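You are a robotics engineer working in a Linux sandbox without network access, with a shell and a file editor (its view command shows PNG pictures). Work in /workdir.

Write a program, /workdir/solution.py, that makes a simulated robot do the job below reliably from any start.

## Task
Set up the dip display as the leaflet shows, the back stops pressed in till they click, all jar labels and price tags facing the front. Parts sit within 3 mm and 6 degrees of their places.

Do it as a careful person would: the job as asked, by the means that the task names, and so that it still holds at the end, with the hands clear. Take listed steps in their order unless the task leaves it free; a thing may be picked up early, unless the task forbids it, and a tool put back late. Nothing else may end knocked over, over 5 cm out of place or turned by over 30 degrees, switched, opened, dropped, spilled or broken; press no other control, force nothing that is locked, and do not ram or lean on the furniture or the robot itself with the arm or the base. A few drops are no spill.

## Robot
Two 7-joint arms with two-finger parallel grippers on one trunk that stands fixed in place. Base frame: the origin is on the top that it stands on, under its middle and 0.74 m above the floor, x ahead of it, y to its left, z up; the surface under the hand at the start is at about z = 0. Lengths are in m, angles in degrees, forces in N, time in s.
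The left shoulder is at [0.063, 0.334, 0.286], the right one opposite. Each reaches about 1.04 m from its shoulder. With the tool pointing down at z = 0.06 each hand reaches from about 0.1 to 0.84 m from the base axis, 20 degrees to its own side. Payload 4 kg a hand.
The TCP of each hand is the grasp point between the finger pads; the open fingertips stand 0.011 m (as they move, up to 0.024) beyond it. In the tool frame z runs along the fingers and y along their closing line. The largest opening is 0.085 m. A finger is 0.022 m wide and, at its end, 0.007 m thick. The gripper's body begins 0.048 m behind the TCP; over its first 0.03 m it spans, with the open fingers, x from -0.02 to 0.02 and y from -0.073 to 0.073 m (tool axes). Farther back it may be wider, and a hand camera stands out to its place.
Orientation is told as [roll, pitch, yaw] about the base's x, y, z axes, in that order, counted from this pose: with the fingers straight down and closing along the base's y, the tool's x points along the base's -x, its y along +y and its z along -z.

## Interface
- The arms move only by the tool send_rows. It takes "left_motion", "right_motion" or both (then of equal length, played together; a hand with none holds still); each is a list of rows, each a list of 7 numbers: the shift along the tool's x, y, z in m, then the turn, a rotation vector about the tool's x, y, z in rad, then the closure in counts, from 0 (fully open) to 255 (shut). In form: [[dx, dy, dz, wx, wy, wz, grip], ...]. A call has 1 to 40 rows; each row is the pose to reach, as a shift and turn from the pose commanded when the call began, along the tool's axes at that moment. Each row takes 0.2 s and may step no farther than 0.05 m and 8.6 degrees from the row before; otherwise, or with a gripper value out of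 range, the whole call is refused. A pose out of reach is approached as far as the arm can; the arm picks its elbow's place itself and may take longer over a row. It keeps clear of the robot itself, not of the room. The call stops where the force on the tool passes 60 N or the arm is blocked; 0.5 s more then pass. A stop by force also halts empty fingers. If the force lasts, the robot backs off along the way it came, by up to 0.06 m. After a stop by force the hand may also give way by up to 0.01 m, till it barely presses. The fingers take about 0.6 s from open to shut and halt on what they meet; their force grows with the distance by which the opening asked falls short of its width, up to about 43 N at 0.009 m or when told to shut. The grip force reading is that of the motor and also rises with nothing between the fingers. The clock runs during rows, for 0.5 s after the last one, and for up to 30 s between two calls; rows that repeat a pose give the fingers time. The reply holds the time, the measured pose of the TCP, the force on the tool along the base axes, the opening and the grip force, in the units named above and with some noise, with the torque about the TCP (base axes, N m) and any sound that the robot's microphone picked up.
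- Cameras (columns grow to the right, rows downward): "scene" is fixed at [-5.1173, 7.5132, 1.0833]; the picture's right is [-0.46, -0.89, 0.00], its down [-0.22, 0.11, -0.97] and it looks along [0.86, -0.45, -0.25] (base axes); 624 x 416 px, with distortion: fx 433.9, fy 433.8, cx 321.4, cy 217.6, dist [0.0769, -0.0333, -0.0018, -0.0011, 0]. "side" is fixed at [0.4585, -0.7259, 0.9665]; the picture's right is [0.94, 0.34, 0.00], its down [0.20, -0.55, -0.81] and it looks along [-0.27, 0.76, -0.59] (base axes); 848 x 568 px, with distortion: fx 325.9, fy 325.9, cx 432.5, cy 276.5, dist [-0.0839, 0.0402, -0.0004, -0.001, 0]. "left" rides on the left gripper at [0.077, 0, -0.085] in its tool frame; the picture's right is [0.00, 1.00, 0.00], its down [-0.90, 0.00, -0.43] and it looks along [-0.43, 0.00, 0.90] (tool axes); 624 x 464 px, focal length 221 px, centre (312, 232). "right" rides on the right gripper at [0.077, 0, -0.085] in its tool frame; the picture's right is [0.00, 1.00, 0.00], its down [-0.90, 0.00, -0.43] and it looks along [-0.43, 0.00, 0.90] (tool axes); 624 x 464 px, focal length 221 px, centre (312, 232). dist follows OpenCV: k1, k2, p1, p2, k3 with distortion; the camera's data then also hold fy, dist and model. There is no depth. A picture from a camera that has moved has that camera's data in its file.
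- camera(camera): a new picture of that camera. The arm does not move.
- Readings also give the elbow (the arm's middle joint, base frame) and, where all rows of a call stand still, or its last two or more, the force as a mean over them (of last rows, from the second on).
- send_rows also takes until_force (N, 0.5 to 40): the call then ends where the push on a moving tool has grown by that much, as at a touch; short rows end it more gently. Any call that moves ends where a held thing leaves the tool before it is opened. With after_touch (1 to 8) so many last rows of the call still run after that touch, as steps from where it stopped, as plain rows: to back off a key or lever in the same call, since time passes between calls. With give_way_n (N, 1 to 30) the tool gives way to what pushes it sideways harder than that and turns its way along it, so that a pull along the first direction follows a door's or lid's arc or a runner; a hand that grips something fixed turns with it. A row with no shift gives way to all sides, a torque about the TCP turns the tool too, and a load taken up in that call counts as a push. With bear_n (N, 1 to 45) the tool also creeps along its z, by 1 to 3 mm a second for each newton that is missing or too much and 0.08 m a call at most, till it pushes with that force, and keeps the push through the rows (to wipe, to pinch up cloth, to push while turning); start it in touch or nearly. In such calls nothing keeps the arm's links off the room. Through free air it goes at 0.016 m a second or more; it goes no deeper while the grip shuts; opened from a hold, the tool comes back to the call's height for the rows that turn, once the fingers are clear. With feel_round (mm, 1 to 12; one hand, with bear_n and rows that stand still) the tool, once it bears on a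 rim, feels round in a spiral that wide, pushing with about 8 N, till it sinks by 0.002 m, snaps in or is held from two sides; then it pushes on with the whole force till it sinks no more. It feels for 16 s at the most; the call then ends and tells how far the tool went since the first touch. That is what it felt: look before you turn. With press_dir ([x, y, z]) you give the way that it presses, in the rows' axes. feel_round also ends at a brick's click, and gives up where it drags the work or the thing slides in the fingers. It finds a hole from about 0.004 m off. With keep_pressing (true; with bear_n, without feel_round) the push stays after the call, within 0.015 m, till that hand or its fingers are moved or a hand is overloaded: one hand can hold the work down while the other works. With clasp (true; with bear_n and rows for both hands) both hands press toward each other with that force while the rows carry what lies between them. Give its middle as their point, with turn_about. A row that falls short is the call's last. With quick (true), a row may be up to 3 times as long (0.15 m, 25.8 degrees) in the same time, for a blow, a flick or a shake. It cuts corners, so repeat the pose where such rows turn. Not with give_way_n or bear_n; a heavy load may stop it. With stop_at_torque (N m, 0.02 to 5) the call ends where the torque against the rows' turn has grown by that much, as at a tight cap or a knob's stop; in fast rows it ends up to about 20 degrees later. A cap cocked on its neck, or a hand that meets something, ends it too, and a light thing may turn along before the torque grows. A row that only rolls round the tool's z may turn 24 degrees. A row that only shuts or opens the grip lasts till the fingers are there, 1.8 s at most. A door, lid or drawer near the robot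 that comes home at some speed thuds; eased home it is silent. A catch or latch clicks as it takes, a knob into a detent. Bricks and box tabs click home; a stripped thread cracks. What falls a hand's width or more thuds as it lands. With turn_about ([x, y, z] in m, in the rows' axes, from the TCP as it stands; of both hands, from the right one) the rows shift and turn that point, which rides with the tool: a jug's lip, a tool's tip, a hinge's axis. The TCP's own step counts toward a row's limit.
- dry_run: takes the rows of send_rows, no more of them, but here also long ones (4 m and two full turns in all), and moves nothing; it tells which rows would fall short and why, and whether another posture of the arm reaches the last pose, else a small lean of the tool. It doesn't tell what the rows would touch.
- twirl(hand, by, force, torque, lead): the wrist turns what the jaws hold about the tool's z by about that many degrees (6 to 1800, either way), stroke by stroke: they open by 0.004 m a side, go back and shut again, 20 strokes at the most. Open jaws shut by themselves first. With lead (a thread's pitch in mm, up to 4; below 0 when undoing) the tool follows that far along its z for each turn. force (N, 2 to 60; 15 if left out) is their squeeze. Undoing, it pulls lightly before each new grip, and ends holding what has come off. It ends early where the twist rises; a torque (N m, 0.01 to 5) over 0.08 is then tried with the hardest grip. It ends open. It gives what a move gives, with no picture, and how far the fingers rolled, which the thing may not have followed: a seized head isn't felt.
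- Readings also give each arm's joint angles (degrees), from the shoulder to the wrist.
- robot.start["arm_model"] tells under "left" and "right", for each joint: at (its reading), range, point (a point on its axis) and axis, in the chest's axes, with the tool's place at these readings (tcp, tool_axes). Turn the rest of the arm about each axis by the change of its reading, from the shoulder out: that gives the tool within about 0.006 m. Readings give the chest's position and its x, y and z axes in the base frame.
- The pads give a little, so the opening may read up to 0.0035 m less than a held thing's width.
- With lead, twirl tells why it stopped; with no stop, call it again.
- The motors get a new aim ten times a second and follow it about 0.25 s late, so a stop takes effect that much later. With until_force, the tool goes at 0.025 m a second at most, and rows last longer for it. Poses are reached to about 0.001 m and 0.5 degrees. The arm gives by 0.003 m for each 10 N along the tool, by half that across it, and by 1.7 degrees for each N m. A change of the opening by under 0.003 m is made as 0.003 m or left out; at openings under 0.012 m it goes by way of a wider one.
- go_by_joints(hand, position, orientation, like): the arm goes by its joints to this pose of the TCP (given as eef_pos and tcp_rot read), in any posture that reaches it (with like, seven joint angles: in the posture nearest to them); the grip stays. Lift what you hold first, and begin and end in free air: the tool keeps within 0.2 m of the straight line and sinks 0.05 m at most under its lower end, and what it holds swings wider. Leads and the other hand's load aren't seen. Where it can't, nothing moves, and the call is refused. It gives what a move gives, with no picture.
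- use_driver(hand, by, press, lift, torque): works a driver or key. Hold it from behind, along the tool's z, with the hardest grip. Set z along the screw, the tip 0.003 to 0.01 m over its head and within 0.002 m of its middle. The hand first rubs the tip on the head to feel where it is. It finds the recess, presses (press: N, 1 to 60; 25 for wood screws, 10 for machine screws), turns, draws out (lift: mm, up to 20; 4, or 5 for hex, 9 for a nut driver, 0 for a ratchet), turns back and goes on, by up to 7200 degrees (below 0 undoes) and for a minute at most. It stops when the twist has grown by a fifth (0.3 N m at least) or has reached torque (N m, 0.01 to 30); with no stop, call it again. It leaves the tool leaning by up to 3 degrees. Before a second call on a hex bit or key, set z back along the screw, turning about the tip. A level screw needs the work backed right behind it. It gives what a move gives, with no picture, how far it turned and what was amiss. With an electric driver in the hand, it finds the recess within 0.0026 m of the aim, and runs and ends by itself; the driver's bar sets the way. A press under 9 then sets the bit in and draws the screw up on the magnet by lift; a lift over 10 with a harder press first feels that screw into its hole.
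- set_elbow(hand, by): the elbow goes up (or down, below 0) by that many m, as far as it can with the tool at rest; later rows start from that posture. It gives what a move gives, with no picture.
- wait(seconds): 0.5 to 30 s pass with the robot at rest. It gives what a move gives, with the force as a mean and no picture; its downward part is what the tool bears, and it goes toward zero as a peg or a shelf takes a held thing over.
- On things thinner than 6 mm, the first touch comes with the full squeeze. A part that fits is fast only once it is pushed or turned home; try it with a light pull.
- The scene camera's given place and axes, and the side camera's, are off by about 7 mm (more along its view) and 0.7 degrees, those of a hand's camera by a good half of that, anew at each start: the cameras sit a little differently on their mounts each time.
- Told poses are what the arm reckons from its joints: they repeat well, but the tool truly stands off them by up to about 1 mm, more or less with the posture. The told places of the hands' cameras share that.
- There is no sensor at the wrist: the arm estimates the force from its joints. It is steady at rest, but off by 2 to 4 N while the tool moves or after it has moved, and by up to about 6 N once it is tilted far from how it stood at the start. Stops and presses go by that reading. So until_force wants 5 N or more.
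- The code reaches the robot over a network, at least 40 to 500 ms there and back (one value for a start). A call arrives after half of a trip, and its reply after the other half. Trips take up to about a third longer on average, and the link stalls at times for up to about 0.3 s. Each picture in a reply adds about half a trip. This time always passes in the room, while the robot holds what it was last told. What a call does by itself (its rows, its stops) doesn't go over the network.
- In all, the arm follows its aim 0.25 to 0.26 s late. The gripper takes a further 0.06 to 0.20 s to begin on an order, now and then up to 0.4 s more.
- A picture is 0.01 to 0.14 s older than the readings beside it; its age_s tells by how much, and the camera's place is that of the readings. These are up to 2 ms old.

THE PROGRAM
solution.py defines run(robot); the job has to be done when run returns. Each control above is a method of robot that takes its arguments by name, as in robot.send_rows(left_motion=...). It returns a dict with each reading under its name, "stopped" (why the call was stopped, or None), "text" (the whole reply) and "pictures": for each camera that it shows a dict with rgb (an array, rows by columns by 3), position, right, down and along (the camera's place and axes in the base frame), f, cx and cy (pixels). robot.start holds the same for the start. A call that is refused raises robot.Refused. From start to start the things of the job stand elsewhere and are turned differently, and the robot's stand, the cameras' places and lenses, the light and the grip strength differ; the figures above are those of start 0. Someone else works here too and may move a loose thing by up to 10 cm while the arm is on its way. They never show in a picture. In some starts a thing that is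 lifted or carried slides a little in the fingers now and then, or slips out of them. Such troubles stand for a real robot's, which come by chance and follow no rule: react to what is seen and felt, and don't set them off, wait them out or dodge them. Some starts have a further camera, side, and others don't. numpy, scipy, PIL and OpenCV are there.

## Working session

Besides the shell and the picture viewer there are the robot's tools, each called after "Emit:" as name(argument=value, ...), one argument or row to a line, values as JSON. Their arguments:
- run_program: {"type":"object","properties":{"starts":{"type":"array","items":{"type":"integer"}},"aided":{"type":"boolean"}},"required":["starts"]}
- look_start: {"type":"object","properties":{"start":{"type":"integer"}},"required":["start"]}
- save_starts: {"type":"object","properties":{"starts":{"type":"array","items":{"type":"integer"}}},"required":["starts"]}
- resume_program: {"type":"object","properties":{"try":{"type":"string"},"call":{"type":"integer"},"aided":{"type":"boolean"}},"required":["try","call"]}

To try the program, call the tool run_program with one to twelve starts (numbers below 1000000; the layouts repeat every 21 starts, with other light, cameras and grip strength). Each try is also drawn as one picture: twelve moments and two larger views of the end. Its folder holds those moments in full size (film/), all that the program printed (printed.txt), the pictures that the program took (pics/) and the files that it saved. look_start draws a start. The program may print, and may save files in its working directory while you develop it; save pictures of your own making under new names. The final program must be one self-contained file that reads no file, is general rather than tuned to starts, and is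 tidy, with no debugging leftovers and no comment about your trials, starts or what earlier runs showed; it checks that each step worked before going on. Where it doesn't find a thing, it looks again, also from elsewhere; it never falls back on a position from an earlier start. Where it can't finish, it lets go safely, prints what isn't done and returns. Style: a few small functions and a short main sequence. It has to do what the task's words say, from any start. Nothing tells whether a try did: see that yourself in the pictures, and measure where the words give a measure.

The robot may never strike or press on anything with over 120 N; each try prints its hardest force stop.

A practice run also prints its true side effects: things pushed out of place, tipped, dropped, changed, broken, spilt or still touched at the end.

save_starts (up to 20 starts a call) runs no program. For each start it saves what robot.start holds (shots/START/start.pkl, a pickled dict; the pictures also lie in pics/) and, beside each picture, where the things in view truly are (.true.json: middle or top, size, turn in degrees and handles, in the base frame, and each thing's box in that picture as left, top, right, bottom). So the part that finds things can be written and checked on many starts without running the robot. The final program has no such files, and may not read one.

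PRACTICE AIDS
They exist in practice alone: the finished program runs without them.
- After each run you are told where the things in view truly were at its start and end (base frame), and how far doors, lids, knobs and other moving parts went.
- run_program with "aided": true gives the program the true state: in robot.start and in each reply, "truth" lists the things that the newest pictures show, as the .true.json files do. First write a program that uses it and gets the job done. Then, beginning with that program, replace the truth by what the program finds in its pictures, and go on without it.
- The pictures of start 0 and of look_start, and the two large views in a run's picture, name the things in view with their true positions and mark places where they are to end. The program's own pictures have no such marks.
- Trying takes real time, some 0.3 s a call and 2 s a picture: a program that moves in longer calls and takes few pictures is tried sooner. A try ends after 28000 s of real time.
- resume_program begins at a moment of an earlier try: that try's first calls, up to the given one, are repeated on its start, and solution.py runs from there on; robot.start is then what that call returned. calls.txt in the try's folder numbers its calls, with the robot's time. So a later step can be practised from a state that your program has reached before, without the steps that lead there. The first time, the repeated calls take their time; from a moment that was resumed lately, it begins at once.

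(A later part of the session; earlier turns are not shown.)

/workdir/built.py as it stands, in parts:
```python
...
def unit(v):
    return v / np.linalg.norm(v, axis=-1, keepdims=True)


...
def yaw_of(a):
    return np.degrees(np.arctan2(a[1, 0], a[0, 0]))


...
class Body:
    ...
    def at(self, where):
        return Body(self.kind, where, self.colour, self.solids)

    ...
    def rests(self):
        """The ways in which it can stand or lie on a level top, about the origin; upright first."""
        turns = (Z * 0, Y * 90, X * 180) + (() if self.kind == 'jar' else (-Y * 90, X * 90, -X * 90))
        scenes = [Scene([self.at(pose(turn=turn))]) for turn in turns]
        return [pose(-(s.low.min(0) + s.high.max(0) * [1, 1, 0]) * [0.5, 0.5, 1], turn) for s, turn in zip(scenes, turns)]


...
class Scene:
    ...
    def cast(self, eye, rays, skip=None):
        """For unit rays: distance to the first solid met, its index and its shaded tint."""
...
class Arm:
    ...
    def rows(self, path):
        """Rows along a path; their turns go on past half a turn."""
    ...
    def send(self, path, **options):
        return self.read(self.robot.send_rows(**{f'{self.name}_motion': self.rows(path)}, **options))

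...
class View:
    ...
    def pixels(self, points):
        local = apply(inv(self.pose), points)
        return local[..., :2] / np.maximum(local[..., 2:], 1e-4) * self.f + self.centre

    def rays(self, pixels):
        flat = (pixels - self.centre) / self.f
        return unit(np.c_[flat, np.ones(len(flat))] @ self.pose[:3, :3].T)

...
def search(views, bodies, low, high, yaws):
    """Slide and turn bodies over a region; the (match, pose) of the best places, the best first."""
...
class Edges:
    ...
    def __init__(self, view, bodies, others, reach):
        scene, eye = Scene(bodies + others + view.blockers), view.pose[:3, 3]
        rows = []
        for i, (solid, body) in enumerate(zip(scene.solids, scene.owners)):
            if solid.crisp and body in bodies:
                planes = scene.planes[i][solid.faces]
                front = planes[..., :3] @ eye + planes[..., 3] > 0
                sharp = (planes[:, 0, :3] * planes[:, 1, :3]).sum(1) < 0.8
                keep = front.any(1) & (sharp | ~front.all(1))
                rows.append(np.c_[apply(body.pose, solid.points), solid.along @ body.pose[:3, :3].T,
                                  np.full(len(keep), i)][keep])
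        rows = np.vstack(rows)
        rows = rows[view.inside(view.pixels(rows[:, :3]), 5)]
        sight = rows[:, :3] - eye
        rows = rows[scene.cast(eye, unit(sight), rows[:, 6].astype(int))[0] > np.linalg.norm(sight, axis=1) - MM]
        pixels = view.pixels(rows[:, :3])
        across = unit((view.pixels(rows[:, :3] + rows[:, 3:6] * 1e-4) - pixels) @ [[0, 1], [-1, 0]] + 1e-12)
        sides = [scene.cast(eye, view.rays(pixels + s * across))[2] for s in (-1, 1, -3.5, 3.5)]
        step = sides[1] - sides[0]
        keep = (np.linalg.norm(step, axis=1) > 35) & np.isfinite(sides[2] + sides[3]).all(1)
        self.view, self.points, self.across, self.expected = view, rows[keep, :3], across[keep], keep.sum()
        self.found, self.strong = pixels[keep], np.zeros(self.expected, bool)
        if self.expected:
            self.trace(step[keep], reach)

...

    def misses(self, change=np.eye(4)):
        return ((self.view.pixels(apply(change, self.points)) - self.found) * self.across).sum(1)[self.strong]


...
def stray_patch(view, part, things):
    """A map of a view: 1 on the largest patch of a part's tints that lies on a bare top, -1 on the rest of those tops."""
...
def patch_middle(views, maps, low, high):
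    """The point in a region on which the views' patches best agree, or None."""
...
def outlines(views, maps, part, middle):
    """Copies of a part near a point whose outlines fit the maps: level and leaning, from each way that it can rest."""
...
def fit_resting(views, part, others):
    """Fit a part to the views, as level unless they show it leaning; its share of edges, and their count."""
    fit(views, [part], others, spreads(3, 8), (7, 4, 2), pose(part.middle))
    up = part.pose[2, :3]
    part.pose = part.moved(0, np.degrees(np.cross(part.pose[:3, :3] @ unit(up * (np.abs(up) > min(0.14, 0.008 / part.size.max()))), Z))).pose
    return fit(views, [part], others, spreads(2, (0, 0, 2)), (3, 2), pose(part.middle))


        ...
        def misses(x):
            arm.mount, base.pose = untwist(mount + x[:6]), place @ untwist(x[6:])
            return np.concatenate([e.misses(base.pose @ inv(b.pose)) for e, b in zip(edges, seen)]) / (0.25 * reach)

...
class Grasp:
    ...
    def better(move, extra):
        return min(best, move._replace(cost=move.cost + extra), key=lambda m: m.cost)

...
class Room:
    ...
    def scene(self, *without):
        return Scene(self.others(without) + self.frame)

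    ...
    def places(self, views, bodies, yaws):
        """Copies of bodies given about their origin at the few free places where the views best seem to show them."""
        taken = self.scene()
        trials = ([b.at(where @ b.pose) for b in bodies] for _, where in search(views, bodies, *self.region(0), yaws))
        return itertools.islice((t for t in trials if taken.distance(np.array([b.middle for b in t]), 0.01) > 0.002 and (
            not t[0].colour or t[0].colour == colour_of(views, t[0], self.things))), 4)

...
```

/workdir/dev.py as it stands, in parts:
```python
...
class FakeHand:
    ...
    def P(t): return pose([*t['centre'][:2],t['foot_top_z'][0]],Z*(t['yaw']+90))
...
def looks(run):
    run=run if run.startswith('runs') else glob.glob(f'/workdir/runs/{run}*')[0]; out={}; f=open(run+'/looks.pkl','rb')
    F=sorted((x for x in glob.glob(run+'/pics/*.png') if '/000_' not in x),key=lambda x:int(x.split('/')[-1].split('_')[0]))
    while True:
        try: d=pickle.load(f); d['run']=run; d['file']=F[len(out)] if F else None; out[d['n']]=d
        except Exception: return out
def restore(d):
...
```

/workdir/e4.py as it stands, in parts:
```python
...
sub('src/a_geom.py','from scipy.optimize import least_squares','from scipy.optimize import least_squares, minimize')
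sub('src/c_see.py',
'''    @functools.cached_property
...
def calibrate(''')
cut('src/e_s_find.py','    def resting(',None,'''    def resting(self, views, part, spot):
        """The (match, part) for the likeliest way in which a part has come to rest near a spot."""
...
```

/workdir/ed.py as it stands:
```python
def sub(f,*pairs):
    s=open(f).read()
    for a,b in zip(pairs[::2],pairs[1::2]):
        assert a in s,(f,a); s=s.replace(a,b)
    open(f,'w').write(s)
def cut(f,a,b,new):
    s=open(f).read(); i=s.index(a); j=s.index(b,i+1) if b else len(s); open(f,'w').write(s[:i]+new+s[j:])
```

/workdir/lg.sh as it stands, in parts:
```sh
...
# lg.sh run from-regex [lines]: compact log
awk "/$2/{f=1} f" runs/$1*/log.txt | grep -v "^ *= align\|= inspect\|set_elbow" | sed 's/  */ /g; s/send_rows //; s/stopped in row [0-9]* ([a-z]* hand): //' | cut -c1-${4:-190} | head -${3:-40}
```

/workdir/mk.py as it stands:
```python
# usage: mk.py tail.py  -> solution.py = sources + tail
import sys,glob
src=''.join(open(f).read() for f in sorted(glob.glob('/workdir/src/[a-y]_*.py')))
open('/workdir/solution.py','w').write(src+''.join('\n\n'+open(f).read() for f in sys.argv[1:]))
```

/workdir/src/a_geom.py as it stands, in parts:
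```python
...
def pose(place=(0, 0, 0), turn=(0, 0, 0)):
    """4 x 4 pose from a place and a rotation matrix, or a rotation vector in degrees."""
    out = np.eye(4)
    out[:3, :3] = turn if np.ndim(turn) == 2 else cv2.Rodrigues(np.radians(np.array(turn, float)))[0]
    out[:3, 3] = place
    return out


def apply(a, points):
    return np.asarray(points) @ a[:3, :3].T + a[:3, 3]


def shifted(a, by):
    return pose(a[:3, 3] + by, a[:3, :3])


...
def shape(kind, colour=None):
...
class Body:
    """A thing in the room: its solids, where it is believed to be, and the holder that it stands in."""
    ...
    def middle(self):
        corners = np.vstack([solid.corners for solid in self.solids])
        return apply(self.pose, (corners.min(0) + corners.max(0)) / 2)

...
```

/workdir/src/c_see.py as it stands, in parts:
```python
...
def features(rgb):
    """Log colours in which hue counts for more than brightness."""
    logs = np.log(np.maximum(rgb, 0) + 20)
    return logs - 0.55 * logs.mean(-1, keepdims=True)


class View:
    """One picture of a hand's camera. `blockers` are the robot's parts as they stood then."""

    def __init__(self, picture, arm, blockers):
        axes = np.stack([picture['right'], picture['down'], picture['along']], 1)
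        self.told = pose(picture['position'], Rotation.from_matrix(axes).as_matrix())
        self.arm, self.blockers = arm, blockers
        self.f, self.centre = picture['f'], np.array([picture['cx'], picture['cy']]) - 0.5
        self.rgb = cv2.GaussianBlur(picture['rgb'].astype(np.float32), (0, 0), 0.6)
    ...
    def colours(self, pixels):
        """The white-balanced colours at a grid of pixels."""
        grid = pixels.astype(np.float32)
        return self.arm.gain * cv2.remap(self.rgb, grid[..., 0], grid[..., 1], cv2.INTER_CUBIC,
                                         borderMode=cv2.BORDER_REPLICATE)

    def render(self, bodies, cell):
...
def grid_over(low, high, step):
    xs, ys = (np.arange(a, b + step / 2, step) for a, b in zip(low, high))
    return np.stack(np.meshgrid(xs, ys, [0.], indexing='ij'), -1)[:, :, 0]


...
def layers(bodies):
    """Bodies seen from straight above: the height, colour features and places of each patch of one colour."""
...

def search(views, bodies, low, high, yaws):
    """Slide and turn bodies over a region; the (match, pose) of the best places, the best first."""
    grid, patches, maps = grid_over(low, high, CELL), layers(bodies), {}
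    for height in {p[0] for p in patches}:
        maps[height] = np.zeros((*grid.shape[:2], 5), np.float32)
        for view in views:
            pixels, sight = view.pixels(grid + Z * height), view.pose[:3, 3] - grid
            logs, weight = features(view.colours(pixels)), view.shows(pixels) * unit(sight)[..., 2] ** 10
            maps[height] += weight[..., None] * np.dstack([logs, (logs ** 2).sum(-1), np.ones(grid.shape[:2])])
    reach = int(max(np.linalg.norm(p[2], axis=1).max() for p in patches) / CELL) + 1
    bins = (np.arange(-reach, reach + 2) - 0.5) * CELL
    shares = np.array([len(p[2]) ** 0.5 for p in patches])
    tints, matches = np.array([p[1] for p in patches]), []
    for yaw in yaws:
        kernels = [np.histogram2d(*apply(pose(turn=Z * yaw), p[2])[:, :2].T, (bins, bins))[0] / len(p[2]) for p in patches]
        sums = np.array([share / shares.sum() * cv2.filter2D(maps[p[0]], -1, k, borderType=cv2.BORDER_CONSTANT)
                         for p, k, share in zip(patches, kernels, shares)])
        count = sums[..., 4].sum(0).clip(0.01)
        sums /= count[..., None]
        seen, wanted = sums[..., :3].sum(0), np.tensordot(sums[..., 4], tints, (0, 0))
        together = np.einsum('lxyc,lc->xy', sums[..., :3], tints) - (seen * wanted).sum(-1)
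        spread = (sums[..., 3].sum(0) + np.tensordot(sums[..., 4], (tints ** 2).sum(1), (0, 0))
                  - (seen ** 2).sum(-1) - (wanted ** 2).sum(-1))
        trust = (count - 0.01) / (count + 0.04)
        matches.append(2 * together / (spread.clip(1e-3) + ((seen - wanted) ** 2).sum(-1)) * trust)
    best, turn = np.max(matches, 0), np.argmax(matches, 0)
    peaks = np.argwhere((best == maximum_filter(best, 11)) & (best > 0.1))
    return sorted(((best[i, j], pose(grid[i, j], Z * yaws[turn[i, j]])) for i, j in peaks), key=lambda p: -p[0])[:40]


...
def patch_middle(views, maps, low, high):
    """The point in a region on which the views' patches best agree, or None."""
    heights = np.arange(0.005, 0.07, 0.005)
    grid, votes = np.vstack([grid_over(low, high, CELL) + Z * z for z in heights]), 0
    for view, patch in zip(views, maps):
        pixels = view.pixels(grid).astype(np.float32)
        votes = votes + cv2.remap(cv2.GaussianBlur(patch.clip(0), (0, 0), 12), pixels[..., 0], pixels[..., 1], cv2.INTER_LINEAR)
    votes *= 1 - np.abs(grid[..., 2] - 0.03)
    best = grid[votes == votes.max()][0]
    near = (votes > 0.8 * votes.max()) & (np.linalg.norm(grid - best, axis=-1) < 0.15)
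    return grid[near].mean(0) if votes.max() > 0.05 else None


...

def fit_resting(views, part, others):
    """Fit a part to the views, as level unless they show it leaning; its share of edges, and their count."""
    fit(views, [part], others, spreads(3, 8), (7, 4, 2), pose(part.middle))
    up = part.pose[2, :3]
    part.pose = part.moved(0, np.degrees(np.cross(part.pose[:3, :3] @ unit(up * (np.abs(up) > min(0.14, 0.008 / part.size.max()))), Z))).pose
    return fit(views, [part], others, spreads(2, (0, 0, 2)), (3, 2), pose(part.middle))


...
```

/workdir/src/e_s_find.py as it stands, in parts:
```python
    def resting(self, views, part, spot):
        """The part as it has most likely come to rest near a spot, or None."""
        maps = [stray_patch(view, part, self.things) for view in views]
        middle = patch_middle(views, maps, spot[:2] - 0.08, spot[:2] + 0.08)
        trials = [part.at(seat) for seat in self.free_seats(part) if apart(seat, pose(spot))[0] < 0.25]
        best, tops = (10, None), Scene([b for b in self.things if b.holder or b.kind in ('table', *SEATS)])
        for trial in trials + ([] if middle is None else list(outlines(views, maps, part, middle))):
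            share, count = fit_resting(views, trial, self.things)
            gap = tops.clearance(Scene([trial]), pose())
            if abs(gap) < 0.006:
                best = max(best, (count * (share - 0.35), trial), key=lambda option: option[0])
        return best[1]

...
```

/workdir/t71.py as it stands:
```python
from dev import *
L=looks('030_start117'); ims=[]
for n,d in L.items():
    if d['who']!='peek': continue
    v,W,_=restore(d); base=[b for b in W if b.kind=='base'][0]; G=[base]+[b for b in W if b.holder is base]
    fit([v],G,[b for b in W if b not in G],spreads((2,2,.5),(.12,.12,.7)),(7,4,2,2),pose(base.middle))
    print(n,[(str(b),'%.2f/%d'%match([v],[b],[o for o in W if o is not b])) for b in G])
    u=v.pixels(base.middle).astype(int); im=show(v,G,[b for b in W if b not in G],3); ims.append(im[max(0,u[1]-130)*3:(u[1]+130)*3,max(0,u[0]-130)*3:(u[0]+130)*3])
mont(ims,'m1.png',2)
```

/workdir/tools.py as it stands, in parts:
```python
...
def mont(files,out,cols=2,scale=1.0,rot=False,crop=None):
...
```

```bash
cd /workdir && grep -v "look #.*\(peek\|sweep\)" runs/032_start106/log.txt | sed 's/  */ /g; s/send_rows //; s/stopped in row [0-9]* ([a-z]* hand): //' | grep -v set_elbow | cut -c1-200 | tail -42; cat > t73.py <<'E'
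from dev import *
L=looks(sys.argv[1]); ims=[]
for n in map(int,sys.argv[3:]):
    v,W,_=restore(L[n]); part=Body(*((sys.argv[2].split()[::-1][:1]+[pose()]+sys.argv[2].split()[:-1])))
    m=stray_patch(v,part,W); im=v.rgb[...,::-1].clip(0,255).astype('u1'); o=im.copy(); o[m>0]=(o[m>0]*.5+[127,0,127]).astype('u1'); o[m==0]//=2
    ims+=[im,o]; print([t for t in L[n]['truth'] if part.kind in t['name'] and t['tilt']>5])
mont(ims[::2]+ims[1::2],'m1.png',len(ims)//2,0.85)
E
python t73.py 032_start106 divider 8 11 15
```

```text
 = resting [] divider@[400. 119. 0.]/0 [383.1 85.6 32.6] -> None (8.9s)
 = resting [] divider@[400. 119. 0.]/0 [378.9 79.7 16.8] -> None (9.5s)
 = resting [] divider@[400. 119. 0.]/0 [376.2 81.5 16.2] -> None (7.1s)
 = resting [] divider@[400. 119. 0.]/0 [381.1 78.9 19.3] -> None (6.3s)
!! find: Trouble cannot find the divider
Mishap: cannot find the divider
> find #126 t=630 divider@[400. 119. 0.]/0
 = resting [] divider@[400. 119. 0.]/0 [380.9 84.7 32.4] -> None (7.1s)
 = resting [] divider@[400. 119. 0.]/0 [378.9 79.6 16.9] -> None (6.5s)
 = resting [] divider@[400. 119. 0.]/0 [370.7 77.3 12.4] -> None (8.8s)
 = resting [] divider@[400. 119. 0.]/0 [381.4 79.4 19.2] -> None (7.2s)
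!! find: Trouble cannot find the divider
Mishap: cannot find the divider
> find #253 t=869 divider@[400. 119. 0.]/0
 = resting [] divider@[400. 119. 0.]/0 [381.4 84.8 32.3] -> None (9.1s)
 = resting [] divider@[400. 119. 0.]/0 [379.1 80.1 17.2] -> None (9.0s)
 = resting [] divider@[400. 119. 0.]/0 [373.6 79.7 13.5] -> divider@[395.2 51.5 2.3]/27 up[ 0. -1. -0.] (9.8s)
> fill #342 t=1038 divider@[ 0. 102. 8.]/0
 = next_move divider@[395.2 51.5 2.3]/27 up[ 0. -1. -0.] [ 240.2 -147.7 7.8]/-0.1 -> 15.7 divider@[395.2 51.5 2.3]/27 up[ 0. -1. -0.] left grasp(w4 [-33. 0. 48.] lean10) [ 240.2 -147.7 7.8]/-0.1 10.7 
 > pick #342 t=1038 right divider@[395.2 51.5 2.3]/27 up[ 0. -1. -0.] grasp(w40 [ -0. -22. 32.] lean90)
 #347 t=1078 right 12 [380.4 80. 69.5] F [-0.1, 0.2, 2.2] gap 0.05 
 look #348 right (pick) divider true-est [24.8 25.4 -0.3] yaw -8.4 tilt 90
 = align divider@[395.2 51.5 2.3]/27 up[ 0. -1. -0.] -> [-0.8 0.7 -1.2]/-0.2 (0.0s)
 #350 t=1081 right 10 [379.9 79.2 22.2] F [0.1, 0.5, 4.1] gap 0.05 
 #354 t=1085 right 6 [379.9 80.7 20.8] F [0.0, 0.9, 2.7] gap 0.0504 touch 
 > pick #359 t=1092 left divider@[350.8 -16.3 220.8]/-8 up[-0.35 -0.61 0.71] grasp(w4 [-33. 0. 48.] lean10)
 look #365 left (pick) divider true-est [36. 2.4 -3.2] yaw 16.8 tilt 135
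 = align divider@[350.8 -16.3 220.8]/-8 up[-0.35 -0.61 0.71] -> [ 17.3 -1.3 -19.5]/2.1 (0.1s)
 #367 t=1106 left 10 [339.5 16.5 266.5] F [-1.0, 0.9, 4.0] gap 0.0157 
 > put #374 t=1115 left [ 240.2 -147.7 7.8]/-0.1
 #381 t=1131 left 12 [ 205.4 -147. 106.7] F [0.1, -0.2, 4.3] gap 0.0038 
 look #382 left (put) divider* true-est [31.7 0.2 8.1] yaw 0.2 tilt 176
 = align base@[ 240. -249.7 -0.2]/-0 -> [ 0. -0. 1.]/-0.0 (0.2s)
 #387 t=1138 left 12 [ 207.4 -147.9 56.8] F [-2.2, -1.1, 3.8] gap 0.0038 touch 
 = insert left [ 207.3 -147.9 57.5]/-0.1 2.78e-17 -> None (0.0s)
 > press #389 t=1140 divider@[ 240.1 -147.9 8.5]/-0
 #394 t=1145 left 12 [ 240.1 -147.3 114.8] F [0.6, 0.1, 1.6] gap 0.0 
 look #395 left (press) divider true-est [30.9 0.9 11.5] yaw 0.1 tilt 180
 = align divider@[ 240.1 -147.9 8.5]/-0 -> [-0.4 -0.2 -0.8]/0.1 (0.2s)
 #399 t=1150 left 10 [ 239.1 -149.5 83.9] F [-3.0, -0.3, 3.9] gap 0.0 touch 
> check #401 t=1152 
END t=1152 cpu=174 calls=401
[{'name': 'lane divider', 'centre': [0.408, 0.1, 0.002], 'size': [0.004, 0.16, 0.052], 'yaw': 109.0, 'tilt': 90, 'foot_top_z': [0.0, 0.004]}]
[{'name': 'lane divider', 'centre': [0.408, 0.1, 0.002], 'size': [0.004, 0.16, 0.052], 'yaw': 109.0, 'tilt': 90, 'foot_top_z': [0.0, 0.004]}]
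[{'name': 'lane divider', 'centre': [0.408, 0.1, 0.002], 'size': [0.004, 0.16, 0.052], 'yaw': 109.0, 'tilt': 90, 'foot_top_z': [0.0, 0.004]}]
```

View /workdir/m1.png

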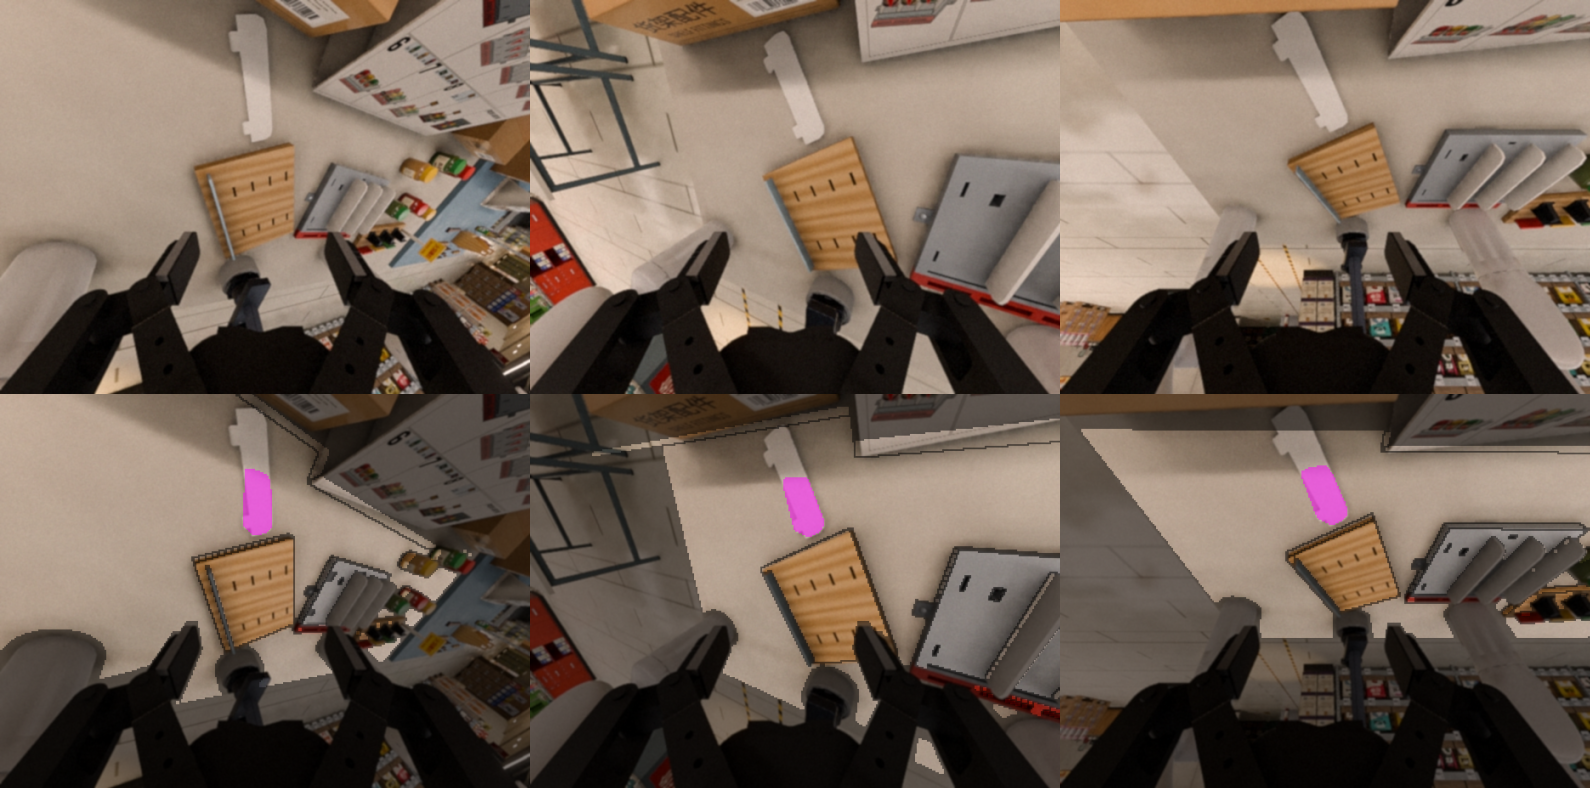

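```bash
cd /workdir && python - <<'E'
from ed import *
f='src/c_see.py'
cut(f,"        sides = [scene.cast","    def misses(",'''        _, hits, sides = zip(*(scene.cast(eye, view.rays(pixels + s * across)) for s in (-1, 1, -3.5, 3.5)))
        shadowed = [side * np.where(hit == rows[:, 6], 1, SHADOW)[:, None] for hit, side in zip(hits, sides)]
        steps = np.array([sides[1] - sides[0], shadowed[1] - shadowed[0]])
        keep = (np.linalg.norm(steps[0], axis=1) > 35) & np.isfinite(sides[2] + sides[3]).all(1)
        self.view, self.points, self.across, self.expected = view, rows[keep, :3], across[keep], keep.sum()
        self.found, self.strong = pixels[keep], np.zeros(self.expected, bool)
        if self.expected:
            self.trace(steps[:, keep], reach)

    def trace(self, steps, reach):
        """Look across each edge for the expected step in colour, with or without a shadow behind it; the nearer the better."""
        offsets = np.arange(-reach - 1, reach + 1.01, 0.5)
        colours = self.view.colours(self.found[:, None] + offsets[:, None] * self.across[:, None])
        slope, ways = colours[:, 2:] - colours[:, :-2], unit(steps + 1e-6)[:, :, None]
        rise = (slope * ways).sum(-1)
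        rise = (rise - 0.5 * np.linalg.norm(slope - rise[..., None] * ways, axis=-1)).max(0)
        peaked = (rise[:, 1:-1] >= rise[:, :-2]) & (rise[:, 1:-1] >= rise[:, 2:])
        size = np.linalg.norm(steps[0], axis=1)
        worth = peaked * np.minimum(rise[:, 1:-1], 0.4 * size[:, None]) * (1 - 0.5 * (offsets[2:-2] / reach) ** 2)
        k, i = worth.argmax(1) + 1, np.arange(len(size))
        before, top, after = rise[i, k - 1], rise[i, k], rise[i, k + 1]
        offset = offsets[k + 1] + 0.25 * (before - after) / np.minimum(before - 2 * top + after, -1e-6)
        self.strong = worth.max(1) > np.maximum(0.06 * size, 3)
        self.found = self.found + (self.strong * offset)[:, None] * self.across

''')
sub(f,"ROUND = ","SHADOW = 0.6\nROUND = ")
E
cat > t74.py <<'E'
from dev import *
import built
L=looks('032_start106'); V=[restore(L[n]) for n in (8,11,15)]; W=V[0][1]; V=[v[0] for v in V]
part=Body('divider',pose()); maps=[stray_patch(v,part,W) for v in V]; mid=patch_middle(V,maps,(.3,0),(.46,.16))
T=list(outlines(V,maps,part,mid))
for t in T:
    out=[]
    for built.SHADOW in (1,.6):
        u=t.at(t.pose); s,c=fit_resting(V,u,W); out.append(f'{(u.middle*1000).round()} {yaw_of(u.pose):.0f} {u.pose[2,:3].round(1)} {s:.2f} {c}')
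    print((t.middle*1000).round(),round(yaw_of(t.pose)),t.pose[2,:3].round(1),'->',' | '.join(out))
E
OMP_NUM_THREADS=1 python t74.py; python t71.py
```

```text
[370.  76. -10.] 29 [0. 0. 1.] -> [372.  77.   0.] 32 [ 0.1 -0.   1. ] 0.15 256 | [370.  74.  -4.] 30 [-0. -0.  1.] 0.07 246
[373.  78. -16.] 32 [ 0.9 -0.   0.5] -> [375.  79. -15.] 32 [ 0.9 -0.1  0.4] 0.21 154 | [374.  81. -17.] 24 [ 0.9 -0.   0.4] 0.23 198
[370.  76. -10.] -151 [0. 0. 1.] -> [372.  77.   0.] -148 [-0.1  0.   1. ] 0.15 256 | [370.  74.  -4.] -150 [0. 0. 1.] 0.07 246
[373.  78. -16.] -148 [-0.9  0.   0.5] -> [375.  79. -15.] -148 [-0.9  0.1  0.4] 0.21 154 | [374.  81. -17.] -156 [-0.9  0.   0.4] 0.23 198
[379.  82. -22.] 34 [-1.  0.  0.] -> [380.  84. -25.] 29 [-1.  -0.   0.1] 0.21 177 | [377.  82. -24.] -27 [-1. -0.  0.] 0.25 197
[383.  82. -15.] -133 [-1.  -0.1 -0.2] -> [386.  80. -17.] -122 [-1.  -0.1 -0.2] 0.17 139 | [383.  82. -20.] -135 [-1.  -0.1 -0.2] 0.28 135
[378.  83. -21.] -146 [-1.  0.  0.] -> [377.  85. -23.] 142 [-1. -0.  0.] 0.23 199 | [381.  87. -24.] 32 [-1.  -0.  -0.1] 0.30 166
[373.  77. -20.] -149 [-0.9  0.1  0.5] -> [375.  77. -19.] -147 [-0.9  0.1  0.4] 0.23 151 | [371.  80. -20.] -154 [-0.9 -0.   0.4] 0.27 203
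[354.  68.  -3.] 32 [ 0.  0. -1.] -> [355.  70.   2.] 36 [-0.  0. -1.] 0.12 277 | [355.  69.   1.] 35 [ 0.   0.1 -1. ] 0.18 273
[368.  73. -20.] 30 [ 0.8  0.1 -0.5] -> [367.  75. -19.] 33 [ 0.9  0.  -0.5] 0.17 190 | [369.  70. -15.] 37 [ 0.9  0.1 -0.5] 0.23 147
[354.  68.  -3.] -148 [ 0.  0. -1.] -> [355.  70.   2.] -144 [ 0. -0. -1.] 0.12 277 | [355.  69.   1.] -145 [-0.  -0.1 -1. ] 0.18 273
[368.  73. -20.] -150 [-0.8 -0.1 -0.5] -> [367.  75. -19.] -147 [-0.9 -0.  -0.5] 0.17 190 | [369.  70. -15.] -143 [-0.9 -0.1 -0.5] 0.23 147
[378.  83. -21.] 34 [1. 0. 0.] -> [377.  85. -23.] -38 [1. 0. 0.] 0.23 199 | [381.  87. -24.] -148 [ 1.   0.  -0.1] 0.30 166
[373.  77. -20.] 31 [ 0.9 -0.1  0.5] -> [375.  77. -19.] 33 [ 0.9 -0.1  0.4] 0.23 151 | [371.  80. -20.] 26 [0.9 0.  0.4] 0.27 203
[379.  82. -22.] -146 [1. 0. 0.] -> [380.  84. -25.] -151 [1.  0.  0.1] 0.21 177 | [377.  82. -24.] 153 [1. 0. 0.] 0.26 197
[383.  82. -15.] 47 [ 1.   0.1 -0.2] -> [386.  80. -17.] 58 [ 1.   0.1 -0.2] 0.17 139 | [383.  82. -20.] 45 [ 1.   0.1 -0.2] 0.28 135
[349.  70.  -3.] 23 [0. 1. 0.] -> [349.  70.  -3.] 23 [0. 1. 0.] 0.00 0 | [349.  70.  -3.] 23 [0. 1. 0.] 0.00 0
[358.  76. -24.] 23 [ 0.6  0.8 -0.3] -> [354.  79. -22.] 19 [ 0.5  0.8 -0.4] 0.50 109 | [355.  80. -23.] 19 [ 0.5  0.8 -0.4] 0.50 105
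[349.  71.  -4.] -158 [0. 1. 0.] -> [349.  71.  -4.] -158 [0. 1. 0.] 0.00 0 | [349.  71.  -4.] -158 [0. 1. 0.] 0.00 0
[358.  75. -25.] -158 [-0.6  0.8  0.2] -> [356.  74. -22.] -156 [-0.7  0.7  0.3] 0.30 97 | [358.  74. -22.] -155 [-0.7  0.7  0.3] 0.35 132
[349.  71.  -4.] 22 [ 0. -1.  0.] -> [349.  71.  -4.] 22 [ 0. -1.  0.] 0.00 0 | [349.  71.  -4.] 22 [ 0. -1.  0.] 0.00 0
[358.  75. -25.] 22 [ 0.6 -0.8  0.2] -> [356.  74. -22.] 24 [ 0.7 -0.7  0.3] 0.30 97 | [358.  74. -22.] 25 [ 0.7 -0.7  0.3] 0.35 132
[349.  70.  -3.] -157 [ 0. -1.  0.] -> [349.  70.  -3.] -157 [ 0. -1.  0.] 0.00 0 | [349.  70.  -3.] -157 [ 0. -1.  0.] 0.00 0
[358.  76. -24.] -157 [-0.6 -0.8 -0.3] -> [354.  79. -22.] -161 [-0.5 -0.8 -0.4] 0.50 109 | [355.  80. -23.] -161 [-0.5 -0.8 -0.4] 0.47 106
5 [('base', '0.30/260'), ('divider', '0.92/36'), ('divider', '0.86/96'), ('divider', '0.92/100'), ('divider', '1.00/55'), ('fence', '0.50/42'), ('stop', '0.86/70'), ('stop', '0.54/72'), ('stop', '0.59/74'), ('red tag', '0.94/67'), ('yellow tag', '1.00/66'), ('red jar', '0.87/67'), ('yellow jar', '0.89/62'), ('red jar', '0.80/64'), ('yellow jar', '0.48/48'), ('green jar', '0.81/67'), ('green jar', '0.86/74'), ('green tag', '0.90/69')]
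38 [('base', '0.33/263'), ('divider', '1.00/3'), ('divider', '0.88/104'), ('divider', '0.92/100'), ('divider', '0.96/53'), ('fence', '0.60/45'), ('stop', '0.77/70'), ('stop', '0.59/58'), ('stop', '0.62/74'), ('flag', '0.97/112'), ('red tag', '0.90/67'), ('yellow tag', '1.00/66'), ('red jar', '0.91/69'), ('yellow jar', '0.94/62'), ('red jar', '0.73/64'), ('yellow jar', '0.56/48'), ('green jar', '0.91/58'), ('green jar', '0.83/69'), ('green tag', '0.85/68')]
```

```bash
cd /workdir && cat > t75.py <<'E'
from dev import *
import built,time
L=looks('032_start106'); P=[n for n in L if L[n]['who']=='peek'][1:]
for k in range(0,12,3):
    V=[restore(L[n]) for n in P[k:k+3]]; W=V[0][1]; V=[v[0] for v in V]
    part=Body('divider',pose()); spot=np.array([.38,.08]); t0=time.time()
    T=[(m,part.at(where@rest)) for rest in part.rests() for m,where in search(V,[part.at(rest)],spot-.16,spot+.16,range(0,360,8))[:1]]; print(time.time()-t0)
    for m,t in T:
        out=[]
        for built.SHADOW in (1,.6):
            u=t.at(t.pose); s,c=fit_resting(V,u,W); out.append(f'{(u.middle*1000).round()} {yaw_of(u.pose):.0f} {u.pose[2,:3].round(1)} {s:.2f} {c}')
        print('%.2f'%m,(t.middle*1000).round(),round(yaw_of(t.pose)),t.pose[2,:3].round(1),'->',' | '.join(out))
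E
OMP_NUM_THREADS=1 python t75.py
```

```text
2.2559328079223633
0.21 [352. 240.  26.] -176 [0. 0. 1.] -> [352. 241.  22.] -176 [0. 0. 1.] 0.08 431 | [351. 240.  29.] -177 [ 0. -0.  1.] 0.16 464
0.51 [384. 152.  80.] 24 [-1.  0.  0.] -> [384. 154.  80.] 28 [-1.  0.  0.] 0.07 433 | [384. 153.  81.] 11 [-1. -0.  0.] 0.28 436
0.22 [384. 240.  26.] 8 [ 0.  0. -1.] -> [386. 237.  25.] 9 [ 0.  0. -1.] 0.06 443 | [385. 241.  24.] 8 [ 0.1  0.  -1. ] 0.13 354
0.51 [384. 152.  80.] -160 [1. 0. 0.] -> [384. 153.  79.] -180 [1. 0. 0.] 0.10 426 | [383. 154.  79.] -171 [1. 0. 0.] 0.27 427
0.40 [404. -60.   2.] -80 [0. 1. 0.] -> [404. -60.   5.] -79 [-0.  1.  0.] 0.18 476 | [403. -60.   3.] -79 [0.  1.  0.1] 0.18 451
0.40 [400. -40.   2.] 96 [ 0. -1.  0.] -> [400. -39.   2.] 97 [-0.  -1.   0.2] 0.13 401 | [401. -40.   2.] 97 [-0.  -1.   0.1] 0.16 401
2.4022490978240967
0.32 [252. 212.  26.] -40 [0. 0. 1.] -> [252. 212.  26.] -41 [-0.  0.  1.] 0.01 196 | [252. 211.  26.] -40 [-0.1 -0.   1. ] 0.02 178
0.57 [288. 176.  80.] -24 [-1.  0.  0.] -> [289. 176.  77.] -152 [-1. -0. -0.] 0.08 139 | [289. 176.  80.] -163 [-1.  -0.1 -0.1] 0.17 86
0.33 [240. 196.  26.] -24 [ 0.  0. -1.] -> [236. 198.  29.] -28 [-0.1 -0.  -1. ] 0.05 197 | [236. 200.  29.] -31 [-0.1  0.  -1. ] 0.06 210
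0.57 [292. 172.  80.] 152 [1. 0. 0.] -> [293. 175.  77.] 12 [ 1.  0. -0.] 0.07 148 | [290. 174.  78.] 7 [ 1.  0. -0.] 0.08 146
0.35 [380.  24.   2.] 112 [0. 1. 0.] -> [382.  26.   1.] 113 [0. 1. 0.] 0.20 333 | [383.  26.  -1.] 114 [0.1 1.  0. ] 0.23 277
0.35 [380.  20.   2.] -72 [ 0. -1.  0.] -> [381.  25.   3.] -68 [ 0.1 -1.  -0.1] 0.18 363 | [381.  24.   3.] -68 [ 0.  -1.   0.1] 0.18 361
2.388166666030884
0.16 [352. -80.  26.] -168 [0. 0. 1.] -> [353. -84.  32.] -169 [0.1 0.1 1. ] 0.11 285 | [356. -81.  31.] -167 [0.1 0.1 1. ] 0.17 294
0.73 [332. 144.  80.] -120 [-1.  0.  0.] -> [332. 144.  81.] 156 [-1. -0.  0.] 0.05 360 | [327. 143.  77.] 148 [-1.  -0.1  0. ] 0.13 255
0.14 [352. -80.  26.] 8 [ 0.  0. -1.] -> [352. -79.  31.] 6 [-0.  -0.2 -1. ] 0.08 201 | [354. -81.  27.] 4 [ 0.  -0.2 -1. ] 0.10 207
0.73 [332. 144.  80.] 56 [1. 0. 0.] -> [332. 144.  80.] -37 [ 1.  0. -0.] 0.05 365 | [326. 144.  76.] -36 [1.  0.1 0. ] 0.15 269
0.33 [396. 144.   2.] -80 [0. 1. 0.] -> [400. 146.  -2.] -85 [0. 1. 0.] 0.21 336 | [402. 145.  -3.] -87 [-0.1  1.  -0.1] 0.26 159
0.33 [396. 144.   2.] 96 [ 0. -1.  0.] -> [400. 144.  -2.] 92 [ 0.  -1.   0.1] 0.04 167 | [401. 144.  -1.] 92 [ 0.  -1.   0.1] 0.33 329
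2.657675266265869
0.35 [308. 196.  26.] -176 [0. 0. 1.] -> [308. 196.  26.] -176 [ 0. -0.  1.] 0.00 193 | [308. 197.  26.] -172 [0. 0. 1.] 0.01 194
0.71 [300. 168.  80.] -32 [-1.  0.  0.] -> [298. 168.  80.] -24 [-1.  0.  0.] 0.02 176 | [303. 168.  81.] -31 [-1.  -0.   0.1] 0.02 129
0.34 [304. 200.  26.] 0 [ 0.  0. -1.] -> [304. 202.  26.] 2 [-0. -0. -1.] 0.00 190 | [304. 200.  26.] 0 [-0. -0. -1.] 0.00 189
0.71 [304. 168.  80.] -24 [1. 0. 0.] -> [302. 170.  81.] -61 [1. 0. 0.] 0.02 189 | [300. 171.  82.] -114 [ 1.   0.1 -0. ] 0.05 173
0.34 [380.  24.   2.] 112 [0. 1. 0.] -> [382.  26.  -1.] 113 [0. 1. 0.] 0.18 316 | [382.  26.  -0.] 114 [0. 1. 0.] 0.18 317
0.34 [380.  20.   2.] -72 [ 0. -1.  0.] -> [379.  24.   6.] -69 [ 0.1 -1.   0.1] 0.17 359 | [379.  23.   6.] -69 [ 0.1 -1.   0.1] 0.18 359
```

```bash
cd /workdir && python - <<'E'
from ed import *
f='src/c_see.py'
sub(f,"def fit_resting(",'''def lying_flat(views, maps, part, spot):
    """Copies of a thin part, flat on the table or on a holder, round whose outline the colour turns least like its own."""
    grid, bins = grid_over(spot[:2] - 0.22, spot[:2] + 0.22, 0.002), np.arange(-0.111, 0.112, 0.002)
    for rest, top in itertools.product([r for r in part.rests() if part.at(r).middle[2] < 0.005][:1], (0, 0.02)):
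        flow = np.zeros((2, *grid.shape[:2]))
        for view, patch in zip(views, maps):
            pixels = view.pixels(grid + Z * (top + part.size.min()))
            unlike = np.linalg.norm(features(view.colours(pixels)) - features(part.solids[0].tint), axis=-1)
            slope = np.array(np.gradient(cv2.GaussianBlur(unlike, (0, 0), 1)))
            flow += sample(np.float32(patch != 0), pixels) * slope / np.hypot(np.hypot(*slope), 0.01)
        spread = np.gradient(flow[0], axis=0) + np.gradient(flow[1], axis=1)
        area = np.vstack([places for height, _, places in layers([part.at(rest)]) if height])
        turns = [pose(turn=Z * yaw) for yaw in range(0, 360, 3)]
        outflow = np.array([cv2.filter2D(spread, -1, footprint(apply(turn, area), bins)) for turn in turns])
        turn, i, j = np.unravel_index(outflow.argmax(), outflow.shape)
        yield part.at(shifted(turns[turn], grid[i, j] + Z * top) @ rest)


def fit_resting(''',
"def search(",'''def footprint(places, bins):
    return np.histogram2d(*places[:, :2].T, (bins, bins))[0] / len(places)


def search(''',
"[np.histogram2d(*apply(pose(turn=Z * yaw), p[2])[:, :2].T, (bins, bins))[0] / len(p[2]) for p in patches]","[footprint(apply(pose(turn=Z * yaw), p[2]), bins) for p in patches]",
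"class View:",'''def sample(picture, pixels, how=cv2.INTER_LINEAR, border=cv2.BORDER_CONSTANT):
    """A picture's values at a grid of pixels."""
    return cv2.remap(picture, np.float32(pixels), None, how, borderMode=border)


class View:''',
"""        grid = pixels.astype(np.float32)
        return self.arm.gain * cv2.remap(self.rgb, grid[..., 0], grid[..., 1], cv2.INTER_CUBIC,
                                         borderMode=cv2.BORDER_REPLICATE)
""","""        return self.arm.gain * sample(self.rgb, pixels, cv2.INTER_CUBIC, cv2.BORDER_REPLICATE)
""","""        pixels = view.pixels(grid).astype(np.float32)
        votes = votes + cv2.remap(cv2.GaussianBlur(patch.clip(0), (0, 0), 12), pixels[..., 0], pixels[..., 1], cv2.INTER_LINEAR)
""","""        votes = votes + sample(cv2.GaussianBlur(patch.clip(0), (0, 0), 12), view.pixels(grid))
""")
sub('src/e_s_find.py',"""        for trial in trials + ([] if middle is None else list(outlines(views, maps, part, middle))):
""","""        trials += lying_flat(views, maps, part, spot)
        trials += () if middle is None else outlines(views, maps, part, middle)
        for trial in trials:
""")
sub('t75.py',"T=[(m,part.at(where@rest)) for rest in part.rests() for m,where in search(V,[part.at(rest)],spot-.16,spot+.16,range(0,360,8))[:1]]","T=[(0,t) for t in lying_flat(V,[stray_patch(v,part,W) for v in V],part,spot)]")
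E
OMP_NUM_THREADS=1 python t75.py
```

```text
2.517235040664673
0.00 [408. 100.   2.] 27 [0. 1. 0.] -> [408. 100.   2.] 27 [-0.  1.  0.] 0.92 469 | [408. 100.   2.] 27 [-0.  1.  0.] 0.97 469
0.00 [268.  48.  22.] -66 [0. 1. 0.] -> [265.  47.  18.] -66 [ 0.  1. -0.] 0.54 335 | [265.  47.  18.] -66 [ 0.  1. -0.] 0.57 341
2.6319026947021484
0.00 [408. 100.   2.] 27 [0. 1. 0.] -> [408. 101.   3.] 28 [-0.  1.  0.] 0.56 525 | [408. 101.   4.] 28 [-0.  1.  0.] 0.60 525
0.00 [404. 104.  22.] 30 [0. 1. 0.] -> [408. 101.   3.] 28 [-0.  1.  0.] 0.57 525 | [408. 101.   4.] 28 [-0.  1.  0.] 0.59 525
2.2375283241271973
0.00 [406. 100.   2.] 27 [0. 1. 0.] -> [407. 101.   2.] 27 [0. 1. 0.] 0.86 484 | [407. 100.   3.] 27 [ 0.  1. -0.] 0.85 484
0.00 [266.  50.  22.] -66 [0. 1. 0.] -> [269.  49.  22.] -64 [ 0.1  1.  -0. ] 0.29 386 | [269.  48.  21.] -64 [ 0.1  1.  -0. ] 0.32 281
2.114126682281494
0.00 [408. 100.   2.] 27 [0. 1. 0.] -> [408. 101.   3.] 28 [-0.  1.  0.] 0.56 524 | [408. 101.   4.] 28 [-0.  1.  0.] 0.59 524
0.00 [392.  32.  22.] 87 [0. 1. 0.] -> [394.  34.  15.] 89 [-0.1  1.  -0. ] 0.24 432 | [394.  34.  16.] 89 [-0.2  1.  -0.1] 0.24 421
```

```bash
cd /workdir && python mk.py tail_log.py tail_inject.py && python -c "import solution"
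```

```text
(no output)
```

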